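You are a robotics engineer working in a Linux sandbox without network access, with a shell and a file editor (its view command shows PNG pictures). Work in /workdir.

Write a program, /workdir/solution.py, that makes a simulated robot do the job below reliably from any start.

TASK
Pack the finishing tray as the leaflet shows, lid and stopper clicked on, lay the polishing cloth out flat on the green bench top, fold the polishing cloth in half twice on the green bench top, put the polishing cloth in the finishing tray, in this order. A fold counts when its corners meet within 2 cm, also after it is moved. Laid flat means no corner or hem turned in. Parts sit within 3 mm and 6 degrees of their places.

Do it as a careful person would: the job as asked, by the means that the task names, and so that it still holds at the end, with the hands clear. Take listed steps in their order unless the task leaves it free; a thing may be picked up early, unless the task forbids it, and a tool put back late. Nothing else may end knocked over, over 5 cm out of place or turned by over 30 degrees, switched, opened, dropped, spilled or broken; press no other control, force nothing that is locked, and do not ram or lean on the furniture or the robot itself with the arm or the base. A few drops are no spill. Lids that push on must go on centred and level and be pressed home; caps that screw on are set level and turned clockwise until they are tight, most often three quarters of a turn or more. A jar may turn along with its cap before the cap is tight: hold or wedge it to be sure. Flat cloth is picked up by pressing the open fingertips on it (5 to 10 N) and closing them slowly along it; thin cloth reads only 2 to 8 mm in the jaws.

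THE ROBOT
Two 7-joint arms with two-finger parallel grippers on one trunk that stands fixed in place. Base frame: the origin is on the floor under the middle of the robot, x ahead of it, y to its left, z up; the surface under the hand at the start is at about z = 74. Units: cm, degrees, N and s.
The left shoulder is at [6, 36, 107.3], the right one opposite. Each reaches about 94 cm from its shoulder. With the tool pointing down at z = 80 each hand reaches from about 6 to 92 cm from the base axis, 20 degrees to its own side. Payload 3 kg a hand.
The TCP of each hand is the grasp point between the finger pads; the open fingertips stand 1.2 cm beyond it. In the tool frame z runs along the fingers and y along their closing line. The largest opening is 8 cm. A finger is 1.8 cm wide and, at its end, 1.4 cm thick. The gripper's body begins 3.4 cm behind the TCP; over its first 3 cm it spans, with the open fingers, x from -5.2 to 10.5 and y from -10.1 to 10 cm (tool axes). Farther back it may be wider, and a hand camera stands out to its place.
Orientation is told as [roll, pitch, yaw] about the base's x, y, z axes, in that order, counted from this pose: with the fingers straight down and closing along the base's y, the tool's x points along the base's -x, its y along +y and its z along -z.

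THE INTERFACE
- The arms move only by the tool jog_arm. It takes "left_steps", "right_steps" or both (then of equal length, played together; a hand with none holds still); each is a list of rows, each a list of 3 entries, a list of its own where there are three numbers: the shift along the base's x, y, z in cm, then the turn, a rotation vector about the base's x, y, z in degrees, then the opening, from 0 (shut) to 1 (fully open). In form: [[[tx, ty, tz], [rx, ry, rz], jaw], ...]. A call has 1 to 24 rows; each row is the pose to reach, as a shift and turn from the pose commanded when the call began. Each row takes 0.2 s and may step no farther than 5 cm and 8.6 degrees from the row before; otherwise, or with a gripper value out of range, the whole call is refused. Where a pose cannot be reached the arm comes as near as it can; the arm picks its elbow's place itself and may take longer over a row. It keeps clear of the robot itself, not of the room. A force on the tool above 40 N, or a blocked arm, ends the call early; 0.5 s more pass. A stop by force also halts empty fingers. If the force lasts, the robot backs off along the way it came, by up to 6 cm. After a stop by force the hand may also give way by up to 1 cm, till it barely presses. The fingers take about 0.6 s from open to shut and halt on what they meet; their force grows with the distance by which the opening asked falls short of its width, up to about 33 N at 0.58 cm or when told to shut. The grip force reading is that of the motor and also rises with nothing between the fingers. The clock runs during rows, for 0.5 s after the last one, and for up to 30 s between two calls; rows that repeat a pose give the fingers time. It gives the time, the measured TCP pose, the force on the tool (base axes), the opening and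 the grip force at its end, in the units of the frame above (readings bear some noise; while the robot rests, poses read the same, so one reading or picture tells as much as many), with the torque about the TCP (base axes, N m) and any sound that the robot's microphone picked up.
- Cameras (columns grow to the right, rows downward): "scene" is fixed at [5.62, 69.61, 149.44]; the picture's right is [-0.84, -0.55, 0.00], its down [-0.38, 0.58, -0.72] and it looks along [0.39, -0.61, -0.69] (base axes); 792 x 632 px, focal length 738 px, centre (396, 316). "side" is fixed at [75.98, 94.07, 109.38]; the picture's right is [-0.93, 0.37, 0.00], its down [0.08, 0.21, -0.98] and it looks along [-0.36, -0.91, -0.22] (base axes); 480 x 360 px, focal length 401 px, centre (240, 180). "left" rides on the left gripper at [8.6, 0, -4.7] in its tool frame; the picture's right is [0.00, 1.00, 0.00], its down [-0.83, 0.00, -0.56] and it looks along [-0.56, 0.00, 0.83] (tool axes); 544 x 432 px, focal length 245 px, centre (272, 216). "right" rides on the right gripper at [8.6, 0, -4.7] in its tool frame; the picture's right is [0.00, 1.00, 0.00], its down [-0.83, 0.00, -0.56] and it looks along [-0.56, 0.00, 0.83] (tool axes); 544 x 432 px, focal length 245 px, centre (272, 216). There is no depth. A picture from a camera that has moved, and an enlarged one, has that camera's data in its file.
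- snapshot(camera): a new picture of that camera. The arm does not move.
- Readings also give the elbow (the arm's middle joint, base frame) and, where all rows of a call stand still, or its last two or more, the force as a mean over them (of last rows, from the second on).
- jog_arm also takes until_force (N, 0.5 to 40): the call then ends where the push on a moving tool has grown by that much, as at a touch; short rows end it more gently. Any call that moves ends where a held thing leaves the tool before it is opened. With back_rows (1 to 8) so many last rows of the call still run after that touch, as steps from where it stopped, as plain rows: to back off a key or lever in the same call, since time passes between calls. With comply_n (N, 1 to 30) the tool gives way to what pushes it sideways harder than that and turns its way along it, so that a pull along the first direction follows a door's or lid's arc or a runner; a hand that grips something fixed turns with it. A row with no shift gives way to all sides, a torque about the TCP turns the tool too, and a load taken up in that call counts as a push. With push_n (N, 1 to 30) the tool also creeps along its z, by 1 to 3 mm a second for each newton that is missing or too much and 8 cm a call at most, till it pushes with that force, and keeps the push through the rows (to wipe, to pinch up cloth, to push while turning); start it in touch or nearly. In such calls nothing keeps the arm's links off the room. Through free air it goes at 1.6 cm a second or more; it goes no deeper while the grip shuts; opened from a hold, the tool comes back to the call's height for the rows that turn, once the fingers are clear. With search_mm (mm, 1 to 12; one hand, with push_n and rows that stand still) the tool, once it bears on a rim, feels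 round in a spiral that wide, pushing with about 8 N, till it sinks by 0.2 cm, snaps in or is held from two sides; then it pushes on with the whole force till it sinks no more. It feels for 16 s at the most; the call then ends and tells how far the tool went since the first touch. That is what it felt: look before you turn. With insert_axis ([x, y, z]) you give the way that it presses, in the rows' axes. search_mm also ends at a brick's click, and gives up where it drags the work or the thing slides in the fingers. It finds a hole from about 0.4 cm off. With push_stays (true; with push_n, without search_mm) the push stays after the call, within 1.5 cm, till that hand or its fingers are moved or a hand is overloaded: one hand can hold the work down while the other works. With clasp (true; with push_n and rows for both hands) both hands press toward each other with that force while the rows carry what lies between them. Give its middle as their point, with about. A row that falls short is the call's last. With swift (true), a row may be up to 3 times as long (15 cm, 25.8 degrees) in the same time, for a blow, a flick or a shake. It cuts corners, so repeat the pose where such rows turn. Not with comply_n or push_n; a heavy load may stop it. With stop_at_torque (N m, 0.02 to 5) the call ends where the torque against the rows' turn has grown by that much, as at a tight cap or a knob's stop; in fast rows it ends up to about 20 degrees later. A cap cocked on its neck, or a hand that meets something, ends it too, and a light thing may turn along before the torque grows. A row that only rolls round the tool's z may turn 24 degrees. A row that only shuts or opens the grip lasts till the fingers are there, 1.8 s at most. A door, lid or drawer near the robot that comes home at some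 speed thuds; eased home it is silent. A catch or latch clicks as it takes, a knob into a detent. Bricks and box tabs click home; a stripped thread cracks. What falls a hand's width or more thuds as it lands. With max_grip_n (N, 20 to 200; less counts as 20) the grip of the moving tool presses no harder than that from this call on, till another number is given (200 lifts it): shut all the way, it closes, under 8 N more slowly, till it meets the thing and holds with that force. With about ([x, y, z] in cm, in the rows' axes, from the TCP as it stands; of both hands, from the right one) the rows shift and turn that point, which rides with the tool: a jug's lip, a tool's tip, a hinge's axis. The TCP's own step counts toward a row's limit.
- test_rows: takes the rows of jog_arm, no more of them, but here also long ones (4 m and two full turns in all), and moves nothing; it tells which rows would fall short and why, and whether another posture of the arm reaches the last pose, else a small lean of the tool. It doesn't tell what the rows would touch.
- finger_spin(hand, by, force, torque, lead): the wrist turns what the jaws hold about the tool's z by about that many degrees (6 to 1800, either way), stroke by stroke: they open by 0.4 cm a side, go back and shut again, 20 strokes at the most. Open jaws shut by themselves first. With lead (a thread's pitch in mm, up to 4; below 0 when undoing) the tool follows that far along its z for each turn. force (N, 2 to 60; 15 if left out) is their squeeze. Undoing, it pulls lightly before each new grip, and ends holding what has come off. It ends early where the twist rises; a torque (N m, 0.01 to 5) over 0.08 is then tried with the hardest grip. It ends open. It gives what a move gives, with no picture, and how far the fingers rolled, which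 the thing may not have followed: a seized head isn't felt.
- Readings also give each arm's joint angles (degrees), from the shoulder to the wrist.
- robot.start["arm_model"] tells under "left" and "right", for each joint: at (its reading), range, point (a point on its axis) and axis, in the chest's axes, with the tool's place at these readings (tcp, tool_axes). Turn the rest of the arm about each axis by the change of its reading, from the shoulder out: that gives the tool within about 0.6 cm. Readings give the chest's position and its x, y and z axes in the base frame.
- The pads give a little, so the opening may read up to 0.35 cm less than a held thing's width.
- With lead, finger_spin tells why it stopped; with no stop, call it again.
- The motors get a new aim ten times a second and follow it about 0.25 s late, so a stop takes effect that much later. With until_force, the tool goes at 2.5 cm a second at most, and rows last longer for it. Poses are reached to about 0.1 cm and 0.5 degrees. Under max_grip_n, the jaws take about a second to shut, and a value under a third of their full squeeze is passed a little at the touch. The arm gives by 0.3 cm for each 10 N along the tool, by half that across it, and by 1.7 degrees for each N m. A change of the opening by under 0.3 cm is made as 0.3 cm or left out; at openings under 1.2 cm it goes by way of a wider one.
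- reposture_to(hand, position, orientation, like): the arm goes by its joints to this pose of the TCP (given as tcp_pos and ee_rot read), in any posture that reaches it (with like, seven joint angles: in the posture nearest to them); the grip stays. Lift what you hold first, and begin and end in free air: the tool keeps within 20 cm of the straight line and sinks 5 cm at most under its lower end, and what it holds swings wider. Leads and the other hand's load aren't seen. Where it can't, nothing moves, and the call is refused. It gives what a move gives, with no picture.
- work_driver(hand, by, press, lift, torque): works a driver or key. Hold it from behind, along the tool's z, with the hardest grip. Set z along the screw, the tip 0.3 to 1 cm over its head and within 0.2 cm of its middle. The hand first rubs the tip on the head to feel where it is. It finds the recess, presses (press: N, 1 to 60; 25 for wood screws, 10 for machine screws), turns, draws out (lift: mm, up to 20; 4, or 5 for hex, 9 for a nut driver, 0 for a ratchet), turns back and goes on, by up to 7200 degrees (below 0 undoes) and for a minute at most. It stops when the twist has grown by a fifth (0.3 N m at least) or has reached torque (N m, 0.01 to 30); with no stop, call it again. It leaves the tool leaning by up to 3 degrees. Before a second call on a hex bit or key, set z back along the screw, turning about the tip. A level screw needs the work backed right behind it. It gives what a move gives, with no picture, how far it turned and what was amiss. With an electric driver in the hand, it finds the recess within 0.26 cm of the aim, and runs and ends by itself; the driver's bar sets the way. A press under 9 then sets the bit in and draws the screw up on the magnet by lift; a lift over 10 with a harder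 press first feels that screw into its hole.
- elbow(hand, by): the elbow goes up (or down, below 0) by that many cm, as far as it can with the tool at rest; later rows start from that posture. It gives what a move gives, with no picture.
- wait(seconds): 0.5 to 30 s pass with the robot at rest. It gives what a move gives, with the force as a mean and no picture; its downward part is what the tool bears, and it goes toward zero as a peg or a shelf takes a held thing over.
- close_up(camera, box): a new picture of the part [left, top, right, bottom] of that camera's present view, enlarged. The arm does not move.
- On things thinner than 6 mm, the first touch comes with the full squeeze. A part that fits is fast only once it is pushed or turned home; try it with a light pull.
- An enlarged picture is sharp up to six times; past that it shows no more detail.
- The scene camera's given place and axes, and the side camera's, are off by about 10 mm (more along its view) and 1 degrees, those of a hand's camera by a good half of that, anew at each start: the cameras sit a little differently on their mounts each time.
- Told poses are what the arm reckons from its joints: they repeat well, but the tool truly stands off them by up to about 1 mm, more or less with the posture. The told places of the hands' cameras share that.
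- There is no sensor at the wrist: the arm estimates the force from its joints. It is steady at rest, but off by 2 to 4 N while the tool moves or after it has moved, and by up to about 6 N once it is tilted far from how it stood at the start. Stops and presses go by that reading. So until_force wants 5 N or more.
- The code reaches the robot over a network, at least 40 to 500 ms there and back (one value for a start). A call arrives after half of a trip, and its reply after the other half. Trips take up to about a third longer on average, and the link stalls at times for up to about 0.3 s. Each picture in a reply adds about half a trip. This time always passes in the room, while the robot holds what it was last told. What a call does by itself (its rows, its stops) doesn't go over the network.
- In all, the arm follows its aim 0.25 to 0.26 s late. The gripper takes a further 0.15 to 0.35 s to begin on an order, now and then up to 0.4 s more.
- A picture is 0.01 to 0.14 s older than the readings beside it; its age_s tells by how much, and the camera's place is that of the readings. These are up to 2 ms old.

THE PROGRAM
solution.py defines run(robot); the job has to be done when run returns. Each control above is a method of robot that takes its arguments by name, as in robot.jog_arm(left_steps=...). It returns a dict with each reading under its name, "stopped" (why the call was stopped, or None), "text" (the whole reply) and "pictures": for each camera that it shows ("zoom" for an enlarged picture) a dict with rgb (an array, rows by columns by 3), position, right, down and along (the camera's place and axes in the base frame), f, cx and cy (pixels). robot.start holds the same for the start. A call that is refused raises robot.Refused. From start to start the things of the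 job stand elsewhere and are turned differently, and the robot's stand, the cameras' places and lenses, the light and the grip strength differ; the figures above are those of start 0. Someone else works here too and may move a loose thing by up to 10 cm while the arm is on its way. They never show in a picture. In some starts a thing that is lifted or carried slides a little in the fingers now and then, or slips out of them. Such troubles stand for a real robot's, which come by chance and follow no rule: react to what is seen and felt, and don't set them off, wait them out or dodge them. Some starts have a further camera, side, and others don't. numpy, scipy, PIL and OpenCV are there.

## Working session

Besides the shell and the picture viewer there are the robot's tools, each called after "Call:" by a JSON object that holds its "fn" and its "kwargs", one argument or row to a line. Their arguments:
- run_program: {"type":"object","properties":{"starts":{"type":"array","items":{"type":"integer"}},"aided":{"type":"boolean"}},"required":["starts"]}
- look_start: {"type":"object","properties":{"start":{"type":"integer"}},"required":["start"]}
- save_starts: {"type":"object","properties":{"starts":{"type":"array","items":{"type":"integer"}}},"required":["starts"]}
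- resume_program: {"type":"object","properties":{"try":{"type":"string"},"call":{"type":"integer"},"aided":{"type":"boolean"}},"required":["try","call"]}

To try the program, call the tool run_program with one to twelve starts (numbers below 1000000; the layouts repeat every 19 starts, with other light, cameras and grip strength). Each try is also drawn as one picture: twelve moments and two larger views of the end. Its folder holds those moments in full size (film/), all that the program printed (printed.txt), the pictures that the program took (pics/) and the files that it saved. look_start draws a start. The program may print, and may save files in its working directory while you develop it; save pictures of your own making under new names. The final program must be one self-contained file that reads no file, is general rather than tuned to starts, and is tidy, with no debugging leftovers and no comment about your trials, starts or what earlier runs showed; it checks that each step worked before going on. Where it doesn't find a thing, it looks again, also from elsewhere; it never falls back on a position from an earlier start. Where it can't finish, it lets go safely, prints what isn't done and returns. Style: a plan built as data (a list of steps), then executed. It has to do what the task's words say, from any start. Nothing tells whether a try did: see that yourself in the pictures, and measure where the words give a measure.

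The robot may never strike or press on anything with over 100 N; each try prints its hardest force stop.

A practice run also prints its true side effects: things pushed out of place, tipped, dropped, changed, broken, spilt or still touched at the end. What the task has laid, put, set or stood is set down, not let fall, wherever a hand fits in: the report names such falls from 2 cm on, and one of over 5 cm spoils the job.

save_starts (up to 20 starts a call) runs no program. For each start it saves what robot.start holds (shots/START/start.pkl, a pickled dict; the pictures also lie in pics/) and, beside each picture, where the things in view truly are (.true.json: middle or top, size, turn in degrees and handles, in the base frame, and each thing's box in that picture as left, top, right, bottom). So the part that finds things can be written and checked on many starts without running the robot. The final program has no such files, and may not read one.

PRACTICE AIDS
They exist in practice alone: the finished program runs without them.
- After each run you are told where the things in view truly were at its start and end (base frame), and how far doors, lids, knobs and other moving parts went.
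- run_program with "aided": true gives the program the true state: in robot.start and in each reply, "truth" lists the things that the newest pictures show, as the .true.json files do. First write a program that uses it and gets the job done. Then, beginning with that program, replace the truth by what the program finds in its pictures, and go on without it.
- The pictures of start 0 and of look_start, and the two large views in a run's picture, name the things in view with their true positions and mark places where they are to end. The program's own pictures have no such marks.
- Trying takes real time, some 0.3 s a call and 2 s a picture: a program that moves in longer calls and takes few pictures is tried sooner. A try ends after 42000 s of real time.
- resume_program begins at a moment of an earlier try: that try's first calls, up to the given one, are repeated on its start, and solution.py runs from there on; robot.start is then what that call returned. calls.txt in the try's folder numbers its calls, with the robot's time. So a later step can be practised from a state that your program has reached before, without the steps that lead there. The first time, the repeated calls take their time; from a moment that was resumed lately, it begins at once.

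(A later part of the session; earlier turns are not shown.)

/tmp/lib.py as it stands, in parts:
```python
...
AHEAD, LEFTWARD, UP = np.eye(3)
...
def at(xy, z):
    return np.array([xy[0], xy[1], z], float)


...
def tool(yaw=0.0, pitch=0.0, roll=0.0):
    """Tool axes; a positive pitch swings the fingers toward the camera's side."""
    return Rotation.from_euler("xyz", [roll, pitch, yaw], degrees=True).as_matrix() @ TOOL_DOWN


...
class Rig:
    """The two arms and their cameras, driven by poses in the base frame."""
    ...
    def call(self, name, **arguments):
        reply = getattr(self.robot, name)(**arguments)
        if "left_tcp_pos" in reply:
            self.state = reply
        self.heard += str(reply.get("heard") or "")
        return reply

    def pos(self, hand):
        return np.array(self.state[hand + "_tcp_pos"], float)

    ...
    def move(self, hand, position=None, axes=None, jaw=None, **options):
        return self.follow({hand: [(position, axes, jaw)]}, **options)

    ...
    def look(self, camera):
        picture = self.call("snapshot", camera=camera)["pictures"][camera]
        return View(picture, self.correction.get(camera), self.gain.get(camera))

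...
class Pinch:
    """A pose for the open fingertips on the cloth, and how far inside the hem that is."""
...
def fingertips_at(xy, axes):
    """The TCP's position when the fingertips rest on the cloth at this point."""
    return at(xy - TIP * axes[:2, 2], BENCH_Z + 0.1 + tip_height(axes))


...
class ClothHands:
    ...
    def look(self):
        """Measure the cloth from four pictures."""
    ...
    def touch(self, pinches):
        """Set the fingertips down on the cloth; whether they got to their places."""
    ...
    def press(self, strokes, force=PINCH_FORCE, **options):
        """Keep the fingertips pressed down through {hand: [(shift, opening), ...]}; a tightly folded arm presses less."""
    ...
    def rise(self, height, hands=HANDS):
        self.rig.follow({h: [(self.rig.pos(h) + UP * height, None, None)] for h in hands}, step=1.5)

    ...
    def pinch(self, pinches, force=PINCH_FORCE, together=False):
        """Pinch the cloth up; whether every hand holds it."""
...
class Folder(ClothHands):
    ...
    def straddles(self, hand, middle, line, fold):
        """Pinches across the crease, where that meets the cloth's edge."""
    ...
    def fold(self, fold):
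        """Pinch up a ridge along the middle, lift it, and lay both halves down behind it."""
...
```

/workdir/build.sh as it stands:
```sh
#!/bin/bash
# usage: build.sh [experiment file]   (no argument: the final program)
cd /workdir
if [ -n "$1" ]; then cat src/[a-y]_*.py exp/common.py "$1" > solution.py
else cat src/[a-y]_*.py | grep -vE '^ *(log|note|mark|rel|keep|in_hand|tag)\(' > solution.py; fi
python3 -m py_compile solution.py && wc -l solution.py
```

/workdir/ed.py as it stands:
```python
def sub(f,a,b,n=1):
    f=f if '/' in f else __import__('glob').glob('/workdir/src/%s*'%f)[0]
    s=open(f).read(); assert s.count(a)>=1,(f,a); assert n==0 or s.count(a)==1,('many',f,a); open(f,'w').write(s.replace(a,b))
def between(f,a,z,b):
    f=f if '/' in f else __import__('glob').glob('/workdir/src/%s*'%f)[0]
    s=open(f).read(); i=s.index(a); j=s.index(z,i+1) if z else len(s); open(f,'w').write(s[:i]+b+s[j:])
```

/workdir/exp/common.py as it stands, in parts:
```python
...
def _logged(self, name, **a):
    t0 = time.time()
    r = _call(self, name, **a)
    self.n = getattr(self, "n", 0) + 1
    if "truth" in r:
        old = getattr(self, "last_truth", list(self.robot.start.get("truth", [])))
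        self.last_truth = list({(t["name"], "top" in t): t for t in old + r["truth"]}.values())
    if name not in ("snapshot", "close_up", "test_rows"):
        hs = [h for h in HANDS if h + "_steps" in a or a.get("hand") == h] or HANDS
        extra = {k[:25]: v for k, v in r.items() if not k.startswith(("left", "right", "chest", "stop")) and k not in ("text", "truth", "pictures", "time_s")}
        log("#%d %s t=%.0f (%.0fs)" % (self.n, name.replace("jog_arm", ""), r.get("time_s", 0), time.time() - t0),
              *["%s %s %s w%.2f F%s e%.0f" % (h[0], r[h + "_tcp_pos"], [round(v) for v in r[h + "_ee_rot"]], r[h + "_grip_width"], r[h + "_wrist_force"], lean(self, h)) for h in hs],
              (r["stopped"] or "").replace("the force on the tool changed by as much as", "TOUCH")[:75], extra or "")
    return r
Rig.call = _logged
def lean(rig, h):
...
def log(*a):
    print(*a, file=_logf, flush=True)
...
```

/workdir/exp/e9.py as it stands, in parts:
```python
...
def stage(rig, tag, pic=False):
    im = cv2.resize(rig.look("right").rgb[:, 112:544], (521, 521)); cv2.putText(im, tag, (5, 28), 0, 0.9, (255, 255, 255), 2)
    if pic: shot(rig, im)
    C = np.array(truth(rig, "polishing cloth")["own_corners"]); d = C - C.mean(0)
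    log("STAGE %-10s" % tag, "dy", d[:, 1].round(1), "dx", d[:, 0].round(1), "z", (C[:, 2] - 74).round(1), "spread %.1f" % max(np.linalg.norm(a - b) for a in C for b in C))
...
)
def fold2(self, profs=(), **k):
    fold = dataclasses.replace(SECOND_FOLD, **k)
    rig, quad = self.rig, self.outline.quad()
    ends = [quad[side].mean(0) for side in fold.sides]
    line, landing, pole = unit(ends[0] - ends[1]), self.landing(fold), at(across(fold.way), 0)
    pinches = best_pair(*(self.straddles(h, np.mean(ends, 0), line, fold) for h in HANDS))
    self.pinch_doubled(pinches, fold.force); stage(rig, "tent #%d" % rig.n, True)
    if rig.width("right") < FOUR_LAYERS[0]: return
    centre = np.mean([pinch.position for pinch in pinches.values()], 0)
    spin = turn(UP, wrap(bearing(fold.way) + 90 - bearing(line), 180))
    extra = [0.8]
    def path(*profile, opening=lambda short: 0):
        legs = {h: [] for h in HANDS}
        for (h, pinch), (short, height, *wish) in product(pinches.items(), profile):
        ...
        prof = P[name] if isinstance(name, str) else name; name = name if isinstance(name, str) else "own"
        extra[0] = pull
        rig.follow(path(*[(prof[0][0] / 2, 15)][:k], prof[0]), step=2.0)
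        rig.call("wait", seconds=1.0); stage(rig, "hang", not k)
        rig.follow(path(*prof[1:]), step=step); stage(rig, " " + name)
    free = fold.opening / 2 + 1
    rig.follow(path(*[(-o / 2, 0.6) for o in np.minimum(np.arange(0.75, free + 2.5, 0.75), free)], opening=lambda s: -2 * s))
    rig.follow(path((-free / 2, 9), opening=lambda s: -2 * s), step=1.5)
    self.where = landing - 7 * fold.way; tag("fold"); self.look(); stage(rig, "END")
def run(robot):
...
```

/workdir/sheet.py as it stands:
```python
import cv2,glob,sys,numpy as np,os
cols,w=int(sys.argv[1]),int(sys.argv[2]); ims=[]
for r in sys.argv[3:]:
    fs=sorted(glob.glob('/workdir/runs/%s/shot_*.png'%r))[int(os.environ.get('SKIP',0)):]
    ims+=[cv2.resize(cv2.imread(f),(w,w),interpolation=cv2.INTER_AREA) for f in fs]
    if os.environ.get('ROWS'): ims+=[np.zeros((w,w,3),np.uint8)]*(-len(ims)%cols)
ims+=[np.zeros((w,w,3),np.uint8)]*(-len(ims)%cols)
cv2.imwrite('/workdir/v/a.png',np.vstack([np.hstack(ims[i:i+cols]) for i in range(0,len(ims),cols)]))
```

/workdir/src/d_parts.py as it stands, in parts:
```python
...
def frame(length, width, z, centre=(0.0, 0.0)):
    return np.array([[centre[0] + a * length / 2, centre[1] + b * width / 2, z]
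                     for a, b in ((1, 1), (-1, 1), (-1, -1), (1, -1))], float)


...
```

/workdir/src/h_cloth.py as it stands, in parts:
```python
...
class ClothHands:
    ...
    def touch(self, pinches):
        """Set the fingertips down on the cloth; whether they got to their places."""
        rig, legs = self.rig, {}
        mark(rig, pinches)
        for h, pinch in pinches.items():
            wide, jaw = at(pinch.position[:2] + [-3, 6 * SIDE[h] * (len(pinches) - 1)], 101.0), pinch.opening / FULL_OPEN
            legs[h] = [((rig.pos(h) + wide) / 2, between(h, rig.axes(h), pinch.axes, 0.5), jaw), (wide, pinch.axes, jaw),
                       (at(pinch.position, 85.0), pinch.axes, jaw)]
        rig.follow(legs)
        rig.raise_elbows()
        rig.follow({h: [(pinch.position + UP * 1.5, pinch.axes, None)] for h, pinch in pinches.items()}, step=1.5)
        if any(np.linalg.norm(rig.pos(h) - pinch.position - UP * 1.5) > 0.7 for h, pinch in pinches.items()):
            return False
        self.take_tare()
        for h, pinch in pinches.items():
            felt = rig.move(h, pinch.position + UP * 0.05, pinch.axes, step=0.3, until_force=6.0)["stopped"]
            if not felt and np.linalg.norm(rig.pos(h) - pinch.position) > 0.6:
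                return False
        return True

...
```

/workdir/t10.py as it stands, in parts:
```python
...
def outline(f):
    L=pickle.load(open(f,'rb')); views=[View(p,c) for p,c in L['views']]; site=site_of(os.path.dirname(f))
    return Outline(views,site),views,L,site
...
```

Call:
{"fn": "resume_program", "kwargs": {
  "try": "134_start1",
  "call": 265,
  "aided": true
}}

```text
start 1: the program ran to its end; ended at 643 s after 72 calls; force stops 0; side effects: none; picture: runs/137_start1/film.png
truly, at the start (base frame, cm): wax tin middle [41.3, 23.8, 76.0], turned 84.0 degrees; teak oil bottle middle [25.4, 25.8, 78.1], turned 57.0 degrees; cork rubbing block middle [39.0, -2.0, 75.8], turned -123.0 degrees; wax tin lid middle [26.8, 16.2, 74.6], turned -153.0 degrees; bottle stopper middle [43.8, 13.6, 75.2], turned -78.0 degrees; polishing cloth middle [61.5, 20.0, 76.1], its own corners [[58.6, 26.5, 74.1], [51.3, 20.2, 74.1], [69.9, 16.6, 74.1], [68.8, 29.0, 74.4]], 24% lying open; green bench top top [53.5, -10.0, 74.0], turned -90.0 degrees; finishing tray top [38.5, -43.0, 74.6], turned -90.0 degrees; leaflet middle [69.6, -12.4, 87.3], turned -93.0 degrees; finishing tray middle [42.0, -43.0, 75.4], turned -90.0 degrees
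truly, at the end (base frame, cm): wax tin middle [53.1, -35.4, 77.2], turned 44.0 degrees; teak oil bottle middle [53.1, -43.2, 79.3], turned 4.0 degrees; cork rubbing block middle [53.1, -50.7, 77.0], turned -90.0 degrees; wax tin lid middle [53.1, -35.4, 79.0], turned 119.0 degrees; bottle stopper middle [53.1, -43.2, 83.4], turned -111.0 degrees; polishing cloth middle [37.1, -0.6, 74.3], its own corners [[29.1, 7.8, 74.1], [29.5, 7.6, 74.6], [29.4, 6.4, 74.1], [29.5, 7.4, 74.1]], 26% lying open; green bench top top [53.5, -10.0, 74.0], turned -90.0 degrees; finishing tray top [38.5, -43.0, 74.6], turned -90.0 degrees
```

Call:
{"fn": "resume_program", "kwargs": {
  "try": "134_start3",
  "call": 446,
  "aided": true
}}

```text
start 3: the program ran to its end; ended at 1185 s after 65 calls; force stops 0; side effects: none; picture: runs/138_start3/film.png
truly, at the start (base frame, cm): wax tin middle [41.2, 6.1, 76.0], turned 160.0 degrees; teak oil bottle middle [45.6, 40.6, 78.1], turned 82.0 degrees; cork rubbing block middle [51.9, 17.8, 75.8], turned -124.0 degrees; wax tin lid middle [42.4, 29.3, 74.6], turned 56.0 degrees; bottle stopper middle [53.4, 28.2, 75.2], turned 14.0 degrees; polishing cloth middle [76.8, 24.9, 76.0], its own corners [[70.1, 29.3, 74.1], [67.7, 19.9, 74.3], [84.4, 24.3, 74.2], [84.1, 32.9, 74.7]], 23% lying open; green bench top top [63.5, -5.0, 74.0], turned -90.0 degrees; finishing tray top [48.5, -38.0, 74.6], turned -90.0 degrees; leaflet middle [79.2, -12.7, 87.3], turned -92.0 degrees; finishing tray middle [52.0, -38.0, 75.4], turned -90.0 degrees
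truly, at the end (base frame, cm): wax tin middle [63.2, -30.4, 77.2], turned 131.0 degrees; teak oil bottle middle [63.2, -38.4, 79.3], turned 28.0 degrees; cork rubbing block middle [63.2, -45.8, 77.0], turned -90.0 degrees; wax tin lid middle [63.2, -30.4, 79.0], turned -55.0 degrees; bottle stopper middle [63.2, -38.4, 83.4], turned -16.0 degrees; polishing cloth middle [49.7, -4.5, 74.2], its own corners [[41.5, 12.5, 74.2], [42.1, -20.4, 75.2], [41.7, -21.3, 74.1], [42.1, 12.5, 74.1]], 52% lying open; green bench top top [63.5, -5.0, 74.0], turned -90.0 degrees; finishing tray top [48.5, -38.0, 74.6], turned -90.0 degrees; finishing tray middle [52.0, -38.0, 75.4], turned -90.0 degrees
```

Call:
{"fn": "resume_program", "kwargs": {
  "try": "134_start6",
  "call": 519,
  "aided": true
}}

```text
start 6: the program ran to its end; ended at 1236 s after 73 calls; force stops 3, the hardest at 98 N; side effects: cupboard door leaflet was pushed out of place; picture: runs/139_start6/film.png
truly, at the start (base frame, cm): wax tin middle [42.0, 30.2, 76.0], turned -71.0 degrees; teak oil bottle middle [41.4, 37.8, 78.1], turned 163.0 degrees; cork rubbing block middle [36.2, 15.8, 75.8], turned 59.0 degrees; wax tin lid middle [27.3, 20.9, 74.6], turned -173.0 degrees; bottle stopper middle [34.4, -0.7, 75.2], turned -55.0 degrees; polishing cloth middle [62.4, 24.0, 75.8], its own corners [[57.7, 31.0, 74.1], [51.3, 23.1, 76.1], [71.3, 23.6, 74.1], [70.9, 31.0, 74.1]], 27% lying open; green bench top top [53.5, -5.0, 74.0], turned -90.0 degrees; finishing tray top [38.5, -38.0, 74.6], turned -90.0 degrees; leaflet middle [70.4, -11.2, 87.3], turned -85.0 degrees; finishing tray middle [42.0, -38.0, 75.4], turned -90.0 degrees
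truly, at the end (base frame, cm): wax tin middle [53.2, -31.0, 77.2], turned -5.0 degrees; teak oil bottle middle [53.2, -38.7, 79.3], turned 112.0 degrees; cork rubbing block middle [52.8, -46.2, 77.0], turned 88.0 degrees; wax tin lid middle [53.2, -31.0, 79.0], turned -173.0 degrees; bottle stopper middle [53.2, -38.7, 83.4], turned -105.0 degrees; polishing cloth middle [37.0, 0.2, 74.3], its own corners [[29.5, 8.7, 75.2], [30.1, 7.8, 75.8], [29.4, 7.7, 74.1], [29.9, 8.4, 74.3]], 26% lying open; green bench top top [53.5, -5.0, 74.0], turned -90.0 degrees; finishing tray top [38.4, -38.1, 74.6], turned -91.0 degrees
```

Call:
{"fn": "resume_program", "kwargs": {
  "try": "134_start7",
  "call": 330,
  "aided": true
}}

```text
start 7: the program ran to its end; ended at 873 s after 76 calls; force stops 0; side effects: none; picture: runs/140_start7/film.png
truly, at the start (base frame, cm): wax tin middle [29.3, -3.5, 76.0], turned -31.0 degrees; teak oil bottle middle [46.2, 30.6, 78.1], turned -26.0 degrees; cork rubbing block middle [35.7, 16.3, 75.8], turned -70.0 degrees; wax tin lid middle [26.8, 17.4, 74.6], turned 5.0 degrees; bottle stopper middle [38.8, -3.5, 75.2], turned 30.0 degrees; polishing cloth middle [60.0, 20.0, 75.9], its own corners [[54.3, 25.5, 74.1], [48.6, 17.0, 74.4], [67.7, 13.7, 74.1], [64.4, 28.4, 74.1]], 25% lying open; green bench top top [48.5, -10.0, 74.0], turned -90.0 degrees; finishing tray top [33.5, -43.0, 74.6], turned -90.0 degrees; leaflet middle [66.1, -18.1, 87.3], turned -93.0 degrees; finishing tray middle [37.0, -43.0, 75.4], turned -90.0 degrees
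truly, at the end (base frame, cm): wax tin middle [48.0, -36.0, 77.2], turned -39.0 degrees; teak oil bottle middle [47.8, -43.9, 79.3], turned -72.0 degrees; cork rubbing block middle [47.7, -51.1, 77.0], turned -92.0 degrees; wax tin lid middle [48.0, -36.0, 79.0], turned 8.0 degrees; bottle stopper middle [47.8, -43.9, 83.4], turned -6.0 degrees; polishing cloth middle [32.3, 5.1, 74.4], its own corners [[24.2, 13.3, 74.9], [26.9, 15.4, 74.6], [22.7, 11.3, 74.2], [23.1, 10.1, 74.3]], 28% lying open; green bench top top [48.5, -10.0, 74.0], turned -90.0 degrees; finishing tray top [33.2, -43.2, 74.6], turned -91.0 degrees
```

```bash
cd /workdir; for r in $(ls runs | tail -4); do echo == $r; grep -E "^STAGE [^h]|^pinched|TROUBLE|limit" runs/$r/log.txt | cut -c1-150; done
```

```text
== 137_start1
pinched 0.26 0.38
STAGE tent #19   dy [ 13.7  13.2 -13.6 -13.2] dx [-0.1 -0.2  0.3  0.1] z [0.1 0.5 0.1 0.1] spread 27.3
STAGE  now       dy [ 0.6  0.2 -0.6 -0.3] dx [-0.2 -0.1  0.   0.1] z [0.1 0.6 0.1 0.1] spread 1.2
STAGE  mid       dy [ 0.6  0.5 -0.8 -0.1] dx [-0.3  0.2 -0.   0.2] z [0.1 0.6 0.1 0.1] spread 1.4
STAGE  low       dy [ 0.5  0.3 -0.8 -0.1] dx [-0.3  0.1  0.   0.1] z [0.1 0.6 0.1 0.1] spread 1.3
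STAGE  tips      dy [ 0.4  0.3 -0.7 -0.1] dx [-0.2  0.2 -0.   0.1] z [0.1 0.6 0.1 0.1] spread 1.1
STAGE  bob       dy [ 1.1 -1.2 -0.2  0.5] dx [ 0.1 -0.8  0.4  0.5] z [0.2 0.6 0.1 0.1] spread 2.5
STAGE  now       dy [ 0.7  0.2 -0.6 -0.1] dx [-0.   0.1 -0.  -0. ] z [0.2 0.6 0.1 0.2] spread 1.3
STAGE  mid       dy [ 0.4  0.2 -0.8  0. ] dx [-0.2  0.1  0.   0.1] z [0.1 0.6 0.1 0.1] spread 1.2
STAGE END        dy [ 0.5  0.3 -0.9  0.1] dx [-0.3  0.1  0.   0.1] z [0.1 0.6 0.1 0.1] spread 1.4
== 138_start3
STAGE tent #12   dy [ 16.7 -16.2 -17.1  16.7] dx [-0.4  0.2 -0.1  0.2] z [0.2 1.2 0.1 0.1] spread 33.8
STAGE  now       dy [ 16.7 -16.2 -17.1  16.7] dx [-0.4  0.2 -0.1  0.2] z [0.2 1.2 0.1 0.1] spread 33.8
STAGE  mid       dy [ 16.7 -16.2 -17.1  16.7] dx [-0.4  0.2 -0.1  0.2] z [0.2 1.2 0.1 0.1] spread 33.8
STAGE  low       dy [ 16.7 -16.2 -17.1  16.7] dx [-0.4  0.2 -0.1  0.2] z [0.2 1.2 0.1 0.1] spread 33.8
STAGE  tips      dy [ 16.7 -16.2 -17.1  16.7] dx [-0.4  0.2 -0.1  0.2] z [0.2 1.2 0.1 0.1] spread 33.8
STAGE  bob       dy [ 16.7 -16.2 -17.1  16.7] dx [-0.4  0.2 -0.1  0.2] z [0.2 1.2 0.1 0.1] spread 33.8
STAGE  now       dy [ 16.7 -16.2 -17.1  16.7] dx [-0.4  0.2 -0.1  0.2] z [0.2 1.2 0.1 0.1] spread 33.8
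STAGE  mid       dy [ 16.7 -16.2 -17.1  16.7] dx [-0.4  0.2 -0.1  0.2] z [0.2 1.2 0.1 0.1] spread 33.8
STAGE END        dy [ 16.7 -16.2 -17.1  16.7] dx [-0.4  0.2 -0.1  0.2] z [0.2 1.2 0.1 0.1] spread 33.8
== 139_start6
pinched 0.21 0.44
STAGE tent #19   dy [ 13.7  12.7 -13.1 -13.4] dx [-0.3  0.2  0.2 -0. ] z [0.6 1.2 1.7 0.3] spread 27.1
STAGE  now       dy [ 0.7 -0.4 -0.5  0.3] dx [-0.1  0.4 -0.3  0.1] z [1.4 1.9 0.1 0.3] spread 1.9
STAGE  mid       dy [ 0.5 -0.4 -0.5  0.2] dx [-0.2  0.5 -0.4  0. ] z [1.5 1.9 0.1 0.4] spread 2.0
STAGE  low       dy [ 0.6 -0.4 -0.5  0.2] dx [-0.1  0.5 -0.4  0. ] z [1.4 1.8 0.1 0.4] spread 1.9
STAGE  tips      dy [ 0.7 -0.3 -0.5  0.2] dx [-0.1  0.6 -0.5  0. ] z [1.5 1.9 0.1 0.5] spread 2.1
STAGE  bob       dy [ 1.6  0.9 -1.6 -1. ] dx [-0.1  0.5 -0.4 -0.1] z [0.3 1.2 0.1 0.1] spread 3.2
STAGE  now       dy [ 0.5 -0.5 -0.4  0.3] dx [-0.2  0.4 -0.4  0.1] z [1.4 1.9 0.1 0.5] spread 2.0
STAGE  mid       dy [ 0.6 -0.4 -0.4  0.4] dx [-0.2  0.5 -0.4  0.2] z [1.4 1.9 0.1 0.5] spread 2.0
STAGE END        dy [ 0.5 -0.4 -0.5  0.2] dx [-0.2  0.4 -0.3  0.2] z [1.2 1.8 0.1 0.3] spread 1.8
== 140_start7
pinched 0.42 0.21
pinched 0.42 0.29
STAGE tent #23   dy [ 10.4  11.8 -11.6 -10.6] dx [ 0.3  1.7 -1.  -0.9] z [0.9 0.1 0.1 0.2] spread 23.7
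STAGE  now       dy [ 0.8  2.7 -1.1 -2.5] dx [-0.2  1.8 -0.7 -0.8] z [0.7 0.3 0.1 0.2] spread 5.8
STAGE  mid       dy [ 0.9  2.7 -1.2 -2.5] dx [-0.2  2.  -1.  -0.9] z [0.7 0.7 0.1 0.2] spread 6.0
STAGE  low       dy [ 0.9  2.9 -1.2 -2.5] dx [-0.1  2.1 -1.2 -1. ] z [0.8 0.7 0.2 0.2] spread 6.2
STAGE  tips      dy [ 0.9  2.9 -1.2 -2.4] dx [ 0.   2.2 -1.3 -1. ] z [0.8 0.6 0.1 0.2] spread 6.2
STAGE  bob       dy [ 1.3  2.9 -1.2 -3.1] dx [-0.2  2.6 -1.3 -1.1] z [0.9 0.7 0.1 0.1] spread 7.1
STAGE  now       dy [ 0.9  2.9 -1.3 -2.5] dx [-0.   2.7 -1.5 -1.1] z [0.9 0.6 0.2 0.2] spread 6.6
STAGE  mid       dy [ 0.8  2.9 -1.3 -2.4] dx [-0.   2.7 -1.5 -1.1] z [0.9 0.5 0.2 0.2] spread 6.5
STAGE END        dy [ 0.8  2.9 -1.2 -2.4] dx [-0.   2.7 -1.5 -1.1] z [0.9 0.6 0.2 0.3] spread 6.5
```

```bash
cd /workdir && head -16 runs/138_start3/log.txt | cut -c1-260; echo; sed -n 4,24p runs/140_start7/log.txt | cut -c1-220; grep size runs/140_start7/log.txt; grep "look2" runs/1{37,39,40}*/log.txt | cut -c1-100; python3 sheet.py 4 400 137_start1 139_start6 140_start7
```

```text
#2  t=1061 (2s) l [57.41, 18.0, 111.51] [0, 21, 0] w7.95 F[-0.6, -1.4, 2.8] e-5 r [57.35, -17.96, 111.54] [0, 21, 0] w8.00 F[-0.6, -0.9, -0.1] e3  
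#5  t=1064 (1s) l [41.91, 17.92, 112.68] [0, -2, 0] w7.95 F[-0.9, -0.4, -1.2] e10 r [41.8, -17.92, 112.71] [0, -2, 0] w8.00 F[-1.0, -0.9, 1.0] e-11  
CLOTH #7 look1  A0.51 slack 8.6 ext [16.8 33.9] 41.5,12.5,0.2 42.1,-20.4,1.2 41.7,-21.3,0.1 42.1,12.5,0.1 | pairs 0.6 1.5 top 1.2 open 0.52
poses [('left', array([57.4, -4.7, 75.5]), -181, array([-0.21,  0.  , -0.98])), ('right', array([42.9, -4.2, 75.5]), -1, array([ 0.21, -0.  , -0.98]))]
#8  t=1071 (3s) l [49.68, 7.57, 105.34] [-1, -8, -113] w4.55 F[0.3, -1.4, -0.3] e10 r [40.74, -13.14, 105.28] [0, -8, -1] w4.60 F[-0.9, -1.0, -0.2] e-12  
#9  t=1075 (2s) l [57.42, -4.69, 85.08] [0, -12, 179] w4.55 F[0.5, -2.6, 1.7] e20 r [43.01, -4.34, 84.85] [0, -12, -1] w4.60 F[-0.8, -1.4, 0.4] e-8  
#10 elbow t=1076 (1s) r [43.02, -4.32, 84.88] [0, -12, -1] w4.60 F[0.3, -1.6, -0.1] e-6  
#11  t=1078 (1s) l [57.41, -4.6, 76.95] [0, -12, 179] w4.55 F[0.9, -1.0, 0.4] e20 r [42.92, -4.2, 76.96] [0, -12, -1] w4.60 F[-1.6, -0.9, 0.3] e-7  
#12  t=1080 (1s) l [57.31, -4.55, 76.42] [0, -12, 179] w4.55 F[0.4, -1.2, 2.0] e20  
STAGE tent #12   dy [ 16.7 -16.2 -17.1  16.7] dx [-0.4  0.2 -0.1  0.2] z [0.2 1.2 0.1 0.1] spread 33.8
#14  t=1082 (1s) l [57.46, -4.64, 87.51] [0, -12, 179] w4.55 F[1.2, -1.4, -0.2] e20 r [42.96, -4.29, 87.48] [0, -12, -1] w4.60 F[-0.5, -1.6, -0.1] e-5  
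#15  t=1085 (2s) l [56.13, 16.61, 91.7] [0, -12, -180] w0.00 F[1.0, -2.1, 1.1] e26 r [40.93, 16.99, 91.76] [0, -12, 0] w0.00 F[0.6, -1.8, -0.1] e-8  
#16 wait t=1087 (1s) l [56.17, 16.64, 91.72] [0, -12, -180] w0.00 F[-0.3, -1.5, 0.9] e26 r [40.83, 17.01, 91.72] [0, -12, 0] w0.00 F[0.5, -1.9, -0.5] e-7  
STAGE hang       dy [ 16.7 -16.2 -17.1  16.7] dx [-0.4  0.2 -0.1  0.2] z [0.2 1.2 0.1 0.1] spread 33.8
#18  t=1092 (3s) l [56.23, -5.71, 83.66] [0, -12, 180] w0.00 F[-0.2, -2.1, 0.8] e21 r [40.95, -5.96, 83.04] [0, -12, 0] w0.00 F[-0.7, -0.7, 0.9] e-6  
STAGE  now       dy [ 16.7 -16.2 -17.1  16.7] dx [-0.4  0.2 -0.1  0.2] z [0.2 1.2 0.1 0.1] spread 33.8

poses [('left', array([44.6,  5.5, 75.5]), -181, array([-0.21,  0.  , -0.98])), ('right', array([29.9,  5.8, 75.5]), -1, array([ 0.21, -0.  , -0.98]))]
#8  t=714 (3s) l [37.49, 13.93, 105.34] [-1, -8, -113] w4.62 F[0.4, -0.6, -0.3] e28 r [28.32, -6.88, 105.32] [0, -8, -1] w4.60 F[-1.8, -1.5, -1.1] e14  
#9  t=719 (2s) l [44.6, 5.48, 84.95] [0, -12, 179] w4.62 F[-1.1, 0.7, -0.4] e28 r [29.84, 5.88, 85.13] [0, -12, -1] w4.60 F[-1.2, -0.5, 0.1] e-5  
#10  t=721 (1s) l [44.65, 5.52, 76.97] [0, -12, 179] w4.62 F[3.2, 1.0, -0.2] e28 r [29.92, 5.77, 76.93] [0, -12, -1] w4.60 F[-0.8, -1.0, -0.2] e-7  
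#11  t=722 (3s) l [44.68, 5.48, 75.52] [0, -12, 179] w4.62 F[-0.4, 0.9, 1.2] e28  
#12  t=724 (4s) r [29.99, 5.84, 75.58] [0, -12, -1] w4.60 F[0.9, -2.0, 4.0] e-7  
#13  t=725 (4s) r [30.01, 5.86, 75.57] [0, -12, -1] w4.60 F[-0.2, -2.5, 5.7] e-7  
#14  t=735 (27s) l [44.69, 5.44, 75.48] [0, -12, 179] w0.44 F[-1.3, -1.1, 5.9] e28  
#15  t=737 (7s) l [43.84, 5.49, 79.71] [0, -12, 179] w0.42 F[0.3, 1.2, -1.3] e28  
#16  t=748 (31s) r [30.01, 5.88, 75.58] [0, -12, -1] w0.50 F[0.2, -1.4, 5.2] e-7  
#17  t=749 (5s) r [29.82, 5.66, 76.23] [0, -12, -1] w0.21 F[0.7, -1.9, 0.7] e-7  
pinched 0.42 0.21
#18  t=750 (4s) r [30.0, 5.86, 75.68] [0, -12, -1] w0.21 F[0.2, -1.1, 1.8] e-7  
#19  t=755 (14s) r [30.09, 5.85, 75.51] [0, -12, -1] w4.58 F[0.8, -2.8, 7.0] e-7  
#20  t=757 (6s) l [43.02, 5.57, 81.99] [0, -12, 179] w0.42 F[-0.7, -0.3, -1.2] e29  
#21  t=762 (14s) r [30.05, 5.89, 75.52] [0, -12, -1] w0.29 F[0.3, -2.4, 7.1] e-7  
#22  t=763 (3s) r [29.89, 5.78, 76.19] [0, -12, -1] w0.29 F[1.1, -0.1, -0.5] e-7  
pinched 0.42 0.29
#23  t=765 (5s) l [44.58, 5.47, 81.93] [0, -12, 179] w0.42 F[-1.2, 1.6, 0.2] e28 r [29.97, 5.74, 81.96] [0, -12, -1] w0.29 F[0.3, -0.8, -1.6] e-7  
STAGE tent #23   dy [ 10.4  11.8 -11.6 -10.6] dx [ 0.3  1.7 -1.  -0.9] z [0.9 0.1 0.1 0.2] spread 23.7
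#25  t=767 (4s) l [44.65, 5.51, 87.54] [0, -12, 179] w0.42 F[0.7, 0.4, -1.6] e28 r [29.94, 5.75, 87.47] [0, -12, -1] w0.29 F[1.5, -0.5, -2.0] e-5  
runs/137_start1/log.txt:CLOTH #71 look2 fold A0.24 slack 12.4 ext [16.8 16.3] 29.1,7.8,0.1 29.5,7.6,
runs/139_start6/log.txt:CLOTH #72 look2 fold A0.25 slack 12.4 ext [16.9 16.5] 29.5,8.7,1.2 30.1,7.8,
runs/140_start7/log.txt:CLOTH #75 look2 fold A0.27 slack 12.5 ext [18.6 18.2] 24.2,13.3,0.9 26.9,15.
```

View /workdir/v/a.png

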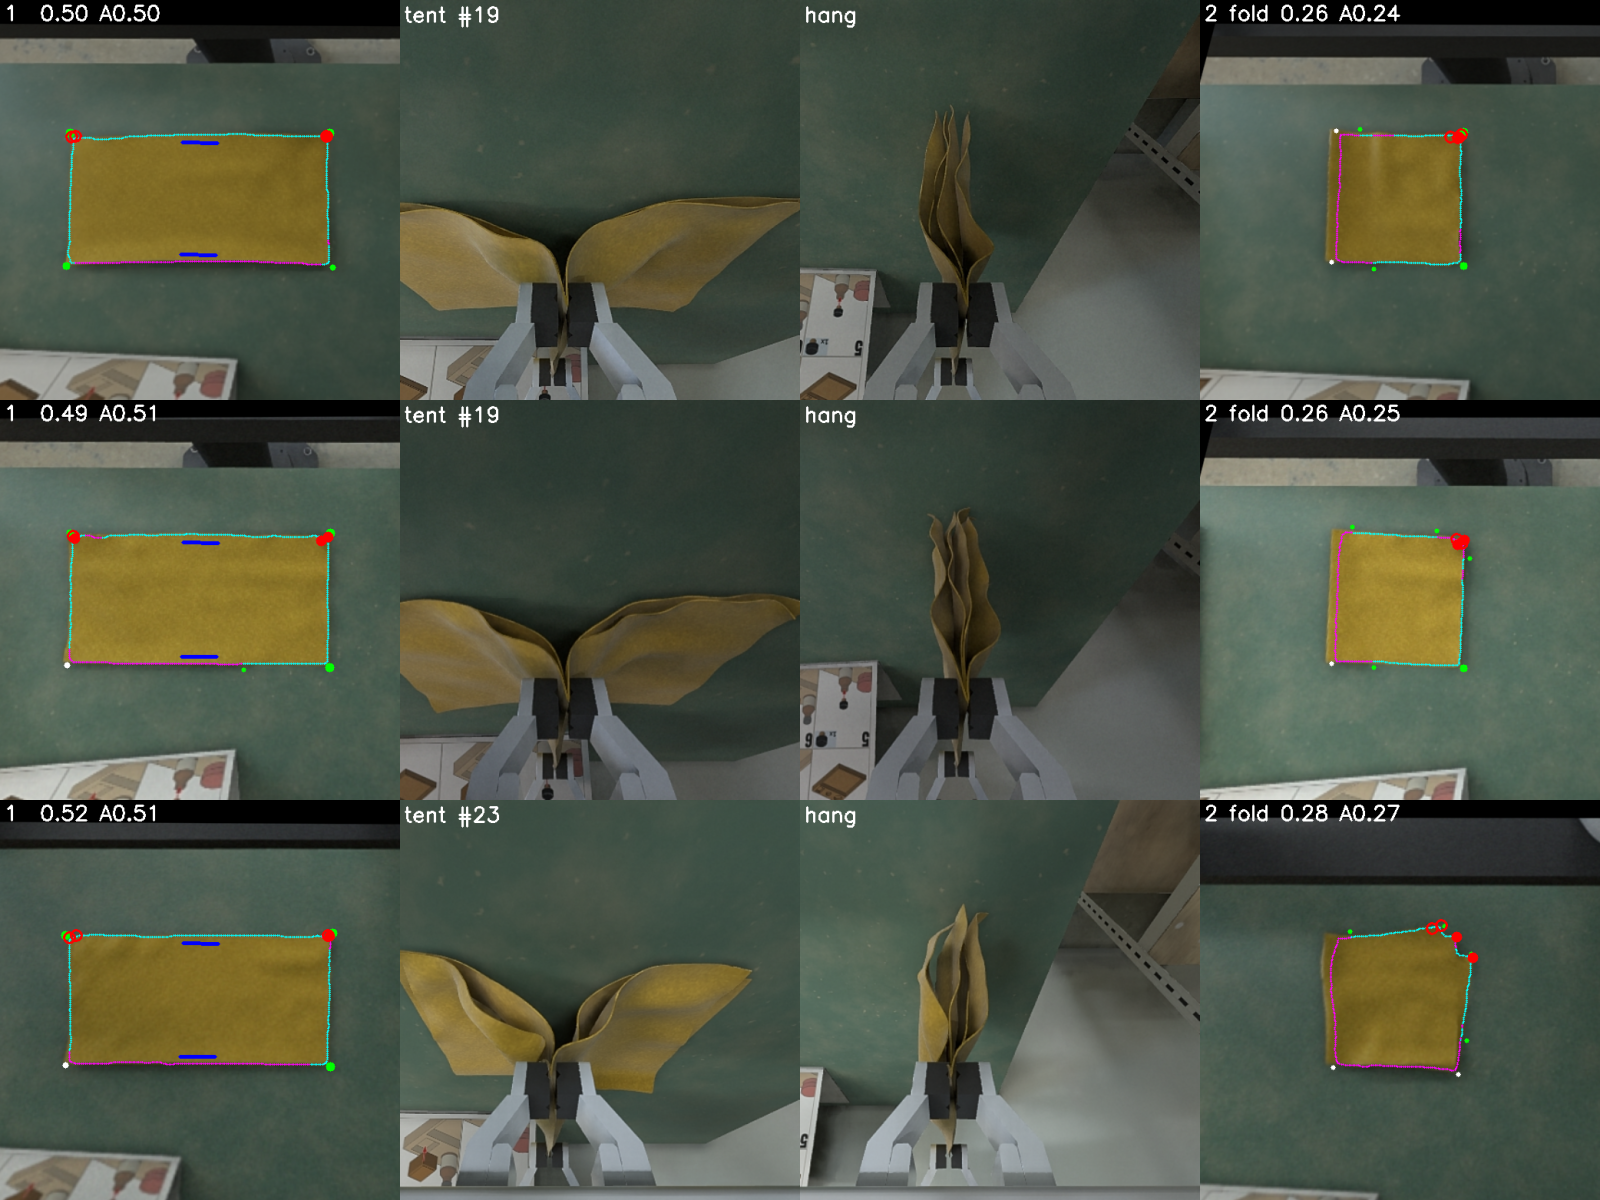

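```bash
cd /workdir && cat > st1.py <<'E'
import re,glob,sys,numpy as np
np.set_printoptions(precision=1,suppress=True,linewidth=200,sign=' ',floatmode='fixed')
for f in sorted(glob.glob('runs/*/log.txt')):
    if int(f.split('/')[1].split('_')[0])<int(sys.argv[1]): continue
    prev=None; pin=[]
    for l in open(f):
        if l.startswith('pinched'): pin.append(l[8:].strip())
        if not(l.startswith('CLOTH') and (' look' in l or ' tray ' in l)): continue
        c=re.findall(r'(-?[\d.]+),(-?[\d.]+),(-?[\d.]+)',l)
        if not c: continue
        C=np.array(c,float)
        if 'fold' in l and 'spread' in l and prev is not None:
            o=np.argsort(prev[:,1]); d=(C-C.mean(0))[o]
            print('\n'+f.split('/')[1][:14].ljust(14),'dy',d[:,1],'dx',d[:,0],'z',C[o,2],'low-top %.1f'%(d[:2,1].mean()-d[2:,1].mean()),re.search(r'spread \S+',l).group(0),re.search(r'ext \[.*?\]',l).group(0),pin[-1],len(pin),end='')
        if ' tray ' in l and 'spread' in l and C[:,1].max()<-15: print(' tray',re.search(r'spread (\S+)',l).group(1),end='')
        prev=C; pin=[]
print()
E
python3 st1.py 126
```

```text
126_start4     dy [-1.8 -2.5  0.1  4.3] dx [ 3.4 -3.9 -2.5  3.2] z [ 0.1  0.1  0.1  0.1] low-top -4.3 spread 9.8 ext [19.3 19.9] 0.42 0.2 1
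127_start4     dy [ 0.3 -1.2  0.4  0.4] dx [-0.0 -0.1  0.1  0.1] z [ 0.1  0.1  0.2  0.1] low-top -0.8 spread 1.6 ext [16.8 16.7] 0.28 0.39 1 tray 0.5
130_start4     dy [ 0.2 -1.1  0.3  0.5] dx [ 0.1 -0.3  0.0  0.1] z [ 0.1  0.1  0.3  0.1] low-top -0.9 spread 1.6 ext [16.8 16.7] 0.2 0.36 1 tray 0.5
131_start4     dy [ 0.3 -0.9  0.2  0.3] dx [ 0.1 -0.2  0.1  0.0] z [ 0.1  0.1  0.3  0.1] low-top -0.6 spread 1.2 ext [16.7 16.5] 0.31 0.34 2 tray 0.4
132_start4     dy [ 0.3 -0.8  0.2  0.4] dx [-0.0 -0.1  0.1  0.1] z [ 0.1  0.1  0.2  0.1] low-top -0.5 spread 1.2 ext [16.7 16.6] 0.28 0.34 2 tray 0.4
133_start4     dy [ 0.4 -1.0  0.1  0.5] dx [ 0.1 -0.2 -0.0  0.2] z [ 0.1  0.1  0.2  0.1] low-top -0.6 spread 1.6 ext [17.  16.5] 0.25 0.2 3 tray 0.4
134_start0     dy [-1.3 -0.6  0.4  1.3] dx [-1.0  0.5  0.0  0.3] z [ 0.1  0.1  0.4  0.4] low-top -1.8 spread 2.9 ext [17.9 16.9] 0.24 0.28 1
134_start0     dy [ 0.5 -0.9  0.2  0.2] dx [ 0.1  0.2  0.1 -0.3] z [ 0.1  0.1  0.4  0.3] low-top -0.5 spread 1.4 ext [16.7 16.7] 0.4 0.36 1 tray 0.8
134_start1     dy [-0.7 -0.3  0.3  0.7] dx [-0.1  0.0  0.1 -0.1] z [ 0.1  0.1  0.7  0.1] low-top -1.0 spread 1.4 ext [16.9 16.3] 0.26 0.39 1 tray 0.7
134_start2     dy [-0.7  0.1  0.0  0.5] dx [-0.5  0.1  0.0  0.2] z [ 0.1  0.1  0.2  0.2] low-top -0.5 spread 1.4 ext [17.  16.3] 0.22 0.37 2 tray 0.6
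134_start3     dy [ 0.1 -1.2  0.6  0.6] dx [-0.0 -0.2 -0.0  0.3] z [ 0.1  0.0  0.3  0.2] low-top -1.2 spread 1.9 ext [16.8 16.6] 0.22 0.45 1 tray 0.8
134_start5     dy [ 1.5 -4.3  4.0 -1.2] dx [ 3.1 -5.6  6.5 -3.9] z [ 0.5  0.1  0.1  0.1] low-top -2.8 spread 14.7 ext [21.5 21.1] 0.35 0.22 3
134_start5     dy [ 0.8 -2.5  0.6  1.2] dx [ 1.0 -1.6  0.3  0.2] z [ 0.1  0.2  0.2  0.1] low-top -1.8 spread 4.2 ext [17.9 18.1] 0.23 0.79 3
134_start6     dy [ 0.2 -0.7 -0.2  0.8] dx [ 0.1 -0.4  0.5 -0.2] z [ 0.3  0.1  1.8  1.4] low-top -0.6 spread 2.0 ext [16.9 16.5] 0.26 0.39 1 tray 1.7
134_start7     dy [-0.2 -1.2  0.7  0.7] dx [-0.2 -0.2  0.1  0.3] z [ 0.1  0.1  0.3  1.1] low-top -1.3 spread 2.1 ext [17.  16.6] 0.21 0.27 2 tray 1.0
134_start8     dy [ 0.2 -1.0  0.6  0.4] dx [-0.1 -0.2  0.3  0.1] z [ 0.1  0.1  0.1  0.2] low-top -0.9 spread 1.7 ext [16.8 16.6] 0.27 0.31 1 tray 0.4
137_start1     dy [-0.9  0.1  0.3  0.5] dx [ 0.0  0.1  0.1 -0.3] z [ 0.1  0.1  0.6  0.1] low-top -0.8 spread 1.4 ext [16.8 16.3] 0.26 0.38 1
139_start6     dy [ 0.2 -0.5 -0.4  0.5] dx [ 0.2 -0.3  0.4 -0.2] z [ 0.3  0.1  1.8  1.2] low-top -0.2 spread 1.8 ext [16.9 16.5] 0.21 0.44 1
140_start7     dy [-1.2 -2.4  2.9  0.8] dx [-1.5 -1.1  2.7 -0.0] z [ 0.2  0.3  0.6  0.9] low-top -3.7 spread 6.5 ext [18.6 18.2] 0.42 0.29 2
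```

```bash
cd /workdir && cat > st2.py <<'E'
import re,glob,sys,numpy as np
np.set_printoptions(precision=1,suppress=True,linewidth=200,sign=' ',floatmode='fixed')
for f in sorted(glob.glob('runs/*/log.txt')):
    if int(f.split('/')[1].split('_')[0])<int(sys.argv[1]): continue
    prev=None
    for l in open(f):
        if not(l.startswith('CLOTH') and ' look' in l): continue
        c=re.findall(r'(-?[\d.]+),(-?[\d.]+),(-?[\d.]+)',l)
        if not c: continue
        C=np.array(c,float)
        if 'fold' in l and 'pairs' in l and prev is not None and np.ptp(prev[:,0])>28:
            o=np.argsort(prev[:,0]); near=o[:2][np.argsort(prev[o[:2],1])]; far=o[2:][np.argsort(prev[o[2:],1])]
            d=C[far]-C[near]
            print(f.split('/')[1][:14].ljust(14),'low-top dx',d[:,0],'dy',d[:,1],'z top',C[near,2],'flat z',prev[:,2],re.search(r'ext \[.*?\]',l).group(0))
        prev=C
E
python3 st2.py 126
cat > /tmp/e.py <<'E'
from ed import *
sub('exp/e9.py','def fold2(self, profs=(), **k):','def fold2(self, profs=(), bias=0.0, pats=(), **k):')
sub('exp/e9.py','self.straddles(h, np.mean(ends, 0), line, fold)','self.straddles(h, np.mean(ends, 0) - bias * fold.way, line, fold)')
sub('exp/e9.py','self.look(); stage(rig, "END")','''self.look(); stage(rig, "END #%d" % rig.n)
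    corner = self.outline.frame()[3]; axes = tool(0); out = np.array([-1, 1.0])
    for start, end, force in pats:
        self.touch({"right": Pinch(0, fingertips_at(corner - start * out, axes) + UP * 0.3, axes, 0.0)})
        self.press({"right": [(at((start - end) * s * out, 0), 0.0) for s in np.linspace(0, 1, 12)]}, force)
        stage(rig, "pressed", True)
        self.rise(5, ["right"]); rig.call("wait", seconds=2.0); stage(rig, "patted", True)''')
sub('h_','''            felt = rig.move(h, pinch.position + UP * 0.05, pinch.axes, step=0.3, until_force=6.0)["stopped"]
            if not felt and np.linalg.norm(rig.pos(h) - pinch.position) > 0.6:
                return False
''','''            if not any(rig.move(h, pinch.position + UP * 0.05, pinch.axes, step=0.3, until_force=6.0)["stopped"]
                       or np.linalg.norm(rig.pos(h) - pinch.position) < 0.6 for _ in range(3)):
                return False
''')
sub('exp/common.py','''    return r
Rig.call''','''        if "until_force" in a and not r["stopped"] and "short" in r["text"]: log("TEXT", r["text"][:400].replace("\\n", " "))
    return r
Rig.call''')
E
PYTHONPATH=. python3 /tmp/e.py
cat > variants.txt <<'E'
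[("134_start3",dict(bias=0.3,profs=[("now",.8,1.6)])),("134_start6",dict(bias=0.3,profs=[("now",.8,1.6)],pats=[(1.5,1.5,5),(4,0.5,4),(1.0,1.0,8)]))]
E
echo 0 > variant.txt; ./build.sh exp/e9.py
```

```text
134_start0     low-top dx [ 0.2 -0.1] dy [ 0.6  0.3] z top [ 0.1  0.2] flat z [ 0.2  0.1  0.1  0.1] ext [16.5 33.7]
134_start0     low-top dx [-0.1 -0.3] dy [-0.7  0.1] z top [ 0.2  0.2] flat z [ 0.1  0.1  0.1  0.1] ext [17.  33.9]
134_start1     low-top dx [-0.1  0.0] dy [ 0.5  0.0] z top [ 0.1  0.5] flat z [ 0.4  0.1  0.1  0.3] ext [17.1 34. ]
134_start2     low-top dx [ 0.2  0.3] dy [ 0.0  0.6] z top [ 0.4  0.1] flat z [ 0.2  0.1  0.3  0.1] ext [16.8 33.8]
134_start3     low-top dx [-0.4  0.6] dy [-0.9  0.0] z top [ 1.2  0.2] flat z [ 0.3  0.9  0.1  0.1] ext [16.9 34. ]
134_start5     low-top dx [ 0.1  0.2] dy [-0.5 -0.2] z top [ 0.4  0.2] flat z [ 0.1  0.1  0.1  0.1] ext [17.  33.9]
134_start5     low-top dx [ 0.2  0.1] dy [-0.1  0.2] z top [ 0.3  0.1] flat z [ 0.2  0.1  0.1  0.1] ext [16.5 33.8]
134_start6     low-top dx [-0.3 -0.5] dy [-0.2  0.9] z top [ 1.6  1.2] flat z [ 0.1  0.9  0.8  0.8] ext [16.9 33.9]
134_start7     low-top dx [ 0.3 -0.1] dy [-0.9 -0.2] z top [ 0.2  0.9] flat z [ 0.9  0.1  0.1  0.1] ext [16.9 33.9]
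134_start8     low-top dx [ 0.0 -0.1] dy [-0.6 -0.3] z top [ 0.2  0.2] flat z [ 0.1  0.1  0.1  0.1] ext [16.8 33.9]
2425 solution.py
```

Call:
{"fn": "resume_program", "kwargs": {
  "try": "138_start3",
  "call": 446,
  "aided": true
}}

```text
start 3: the program ran to its end; ended at 1135 s after 30 calls; force stops 0; side effects: polishing cloth is still touched; picture: runs/141_start3/film.png
truly, at the start (base frame, cm): wax tin middle [41.2, 6.1, 76.0], turned 160.0 degrees; teak oil bottle middle [45.6, 40.6, 78.1], turned 82.0 degrees; cork rubbing block middle [51.9, 17.8, 75.8], turned -124.0 degrees; wax tin lid middle [42.4, 29.3, 74.6], turned 56.0 degrees; bottle stopper middle [53.4, 28.2, 75.2], turned 14.0 degrees; polishing cloth middle [76.8, 24.9, 76.0], its own corners [[70.1, 29.3, 74.1], [67.7, 19.9, 74.3], [84.4, 24.3, 74.2], [84.1, 32.9, 74.7]], 23% lying open; green bench top top [63.5, -5.0, 74.0], turned -90.0 degrees; finishing tray top [48.5, -38.0, 74.6], turned -90.0 degrees; leaflet middle [79.2, -12.7, 87.3], turned -92.0 degrees; finishing tray middle [52.0, -38.0, 75.4], turned -90.0 degrees
truly, at the end (base frame, cm): wax tin middle [63.2, -30.4, 77.2], turned 131.0 degrees; teak oil bottle middle [63.2, -38.4, 79.3], turned 28.0 degrees; cork rubbing block middle [63.2, -45.8, 77.0], turned -90.0 degrees; wax tin lid middle [63.2, -30.4, 79.0], turned -55.0 degrees; bottle stopper middle [63.2, -38.4, 83.4], turned -16.0 degrees; polishing cloth middle [49.8, -4.4, 77.4], its own corners [[42.1, 6.7, 74.3], [43.5, -15.0, 75.2], [42.6, -15.4, 74.1], [42.5, 6.3, 74.1]], 30% lying open; green bench top top [63.5, -5.0, 74.0], turned -90.0 degrees; finishing tray top [48.5, -38.0, 74.6], turned -90.0 degrees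; leaflet middle [79.2, -12.7, 87.3], turned -92.0 degrees; finishing tray middle [52.0, -38.0, 75.4], turned -90.0 degrees
```

Call:
{"fn": "resume_program", "kwargs": {
  "try": "139_start6",
  "call": 519,
  "aided": true
}}

```text
start 6: the program ran to its end; ended at 1186 s after 59 calls; force stops 0; side effects: cupboard door leaflet was pushed out of place; picture: runs/142_start6/film.png
truly, at the start (base frame, cm): wax tin middle [42.0, 30.2, 76.0], turned -71.0 degrees; teak oil bottle middle [41.4, 37.8, 78.1], turned 163.0 degrees; cork rubbing block middle [36.2, 15.8, 75.8], turned 59.0 degrees; wax tin lid middle [27.3, 20.9, 74.6], turned -173.0 degrees; bottle stopper middle [34.4, -0.7, 75.2], turned -55.0 degrees; polishing cloth middle [62.4, 24.0, 75.8], its own corners [[57.7, 31.0, 74.1], [51.3, 23.1, 76.1], [71.3, 23.6, 74.1], [70.9, 31.0, 74.1]], 27% lying open; green bench top top [53.5, -5.0, 74.0], turned -90.0 degrees; finishing tray top [38.5, -38.0, 74.6], turned -90.0 degrees; leaflet middle [70.4, -11.2, 87.3], turned -85.0 degrees; finishing tray middle [42.0, -38.0, 75.4], turned -90.0 degrees
truly, at the end (base frame, cm): wax tin middle [53.2, -31.0, 77.2], turned -5.0 degrees; teak oil bottle middle [53.2, -38.7, 79.3], turned 112.0 degrees; cork rubbing block middle [52.8, -46.2, 77.0], turned 88.0 degrees; wax tin lid middle [53.2, -31.0, 79.0], turned -173.0 degrees; bottle stopper middle [53.2, -38.7, 83.4], turned -105.0 degrees; polishing cloth middle [37.1, 0.1, 74.3], its own corners [[29.3, 8.5, 75.1], [29.9, 7.5, 75.7], [29.2, 6.8, 74.1], [29.8, 7.8, 74.1]], 26% lying open; green bench top top [53.5, -5.0, 74.0], turned -90.0 degrees; finishing tray top [38.4, -38.1, 74.6], turned -91.0 degrees
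```

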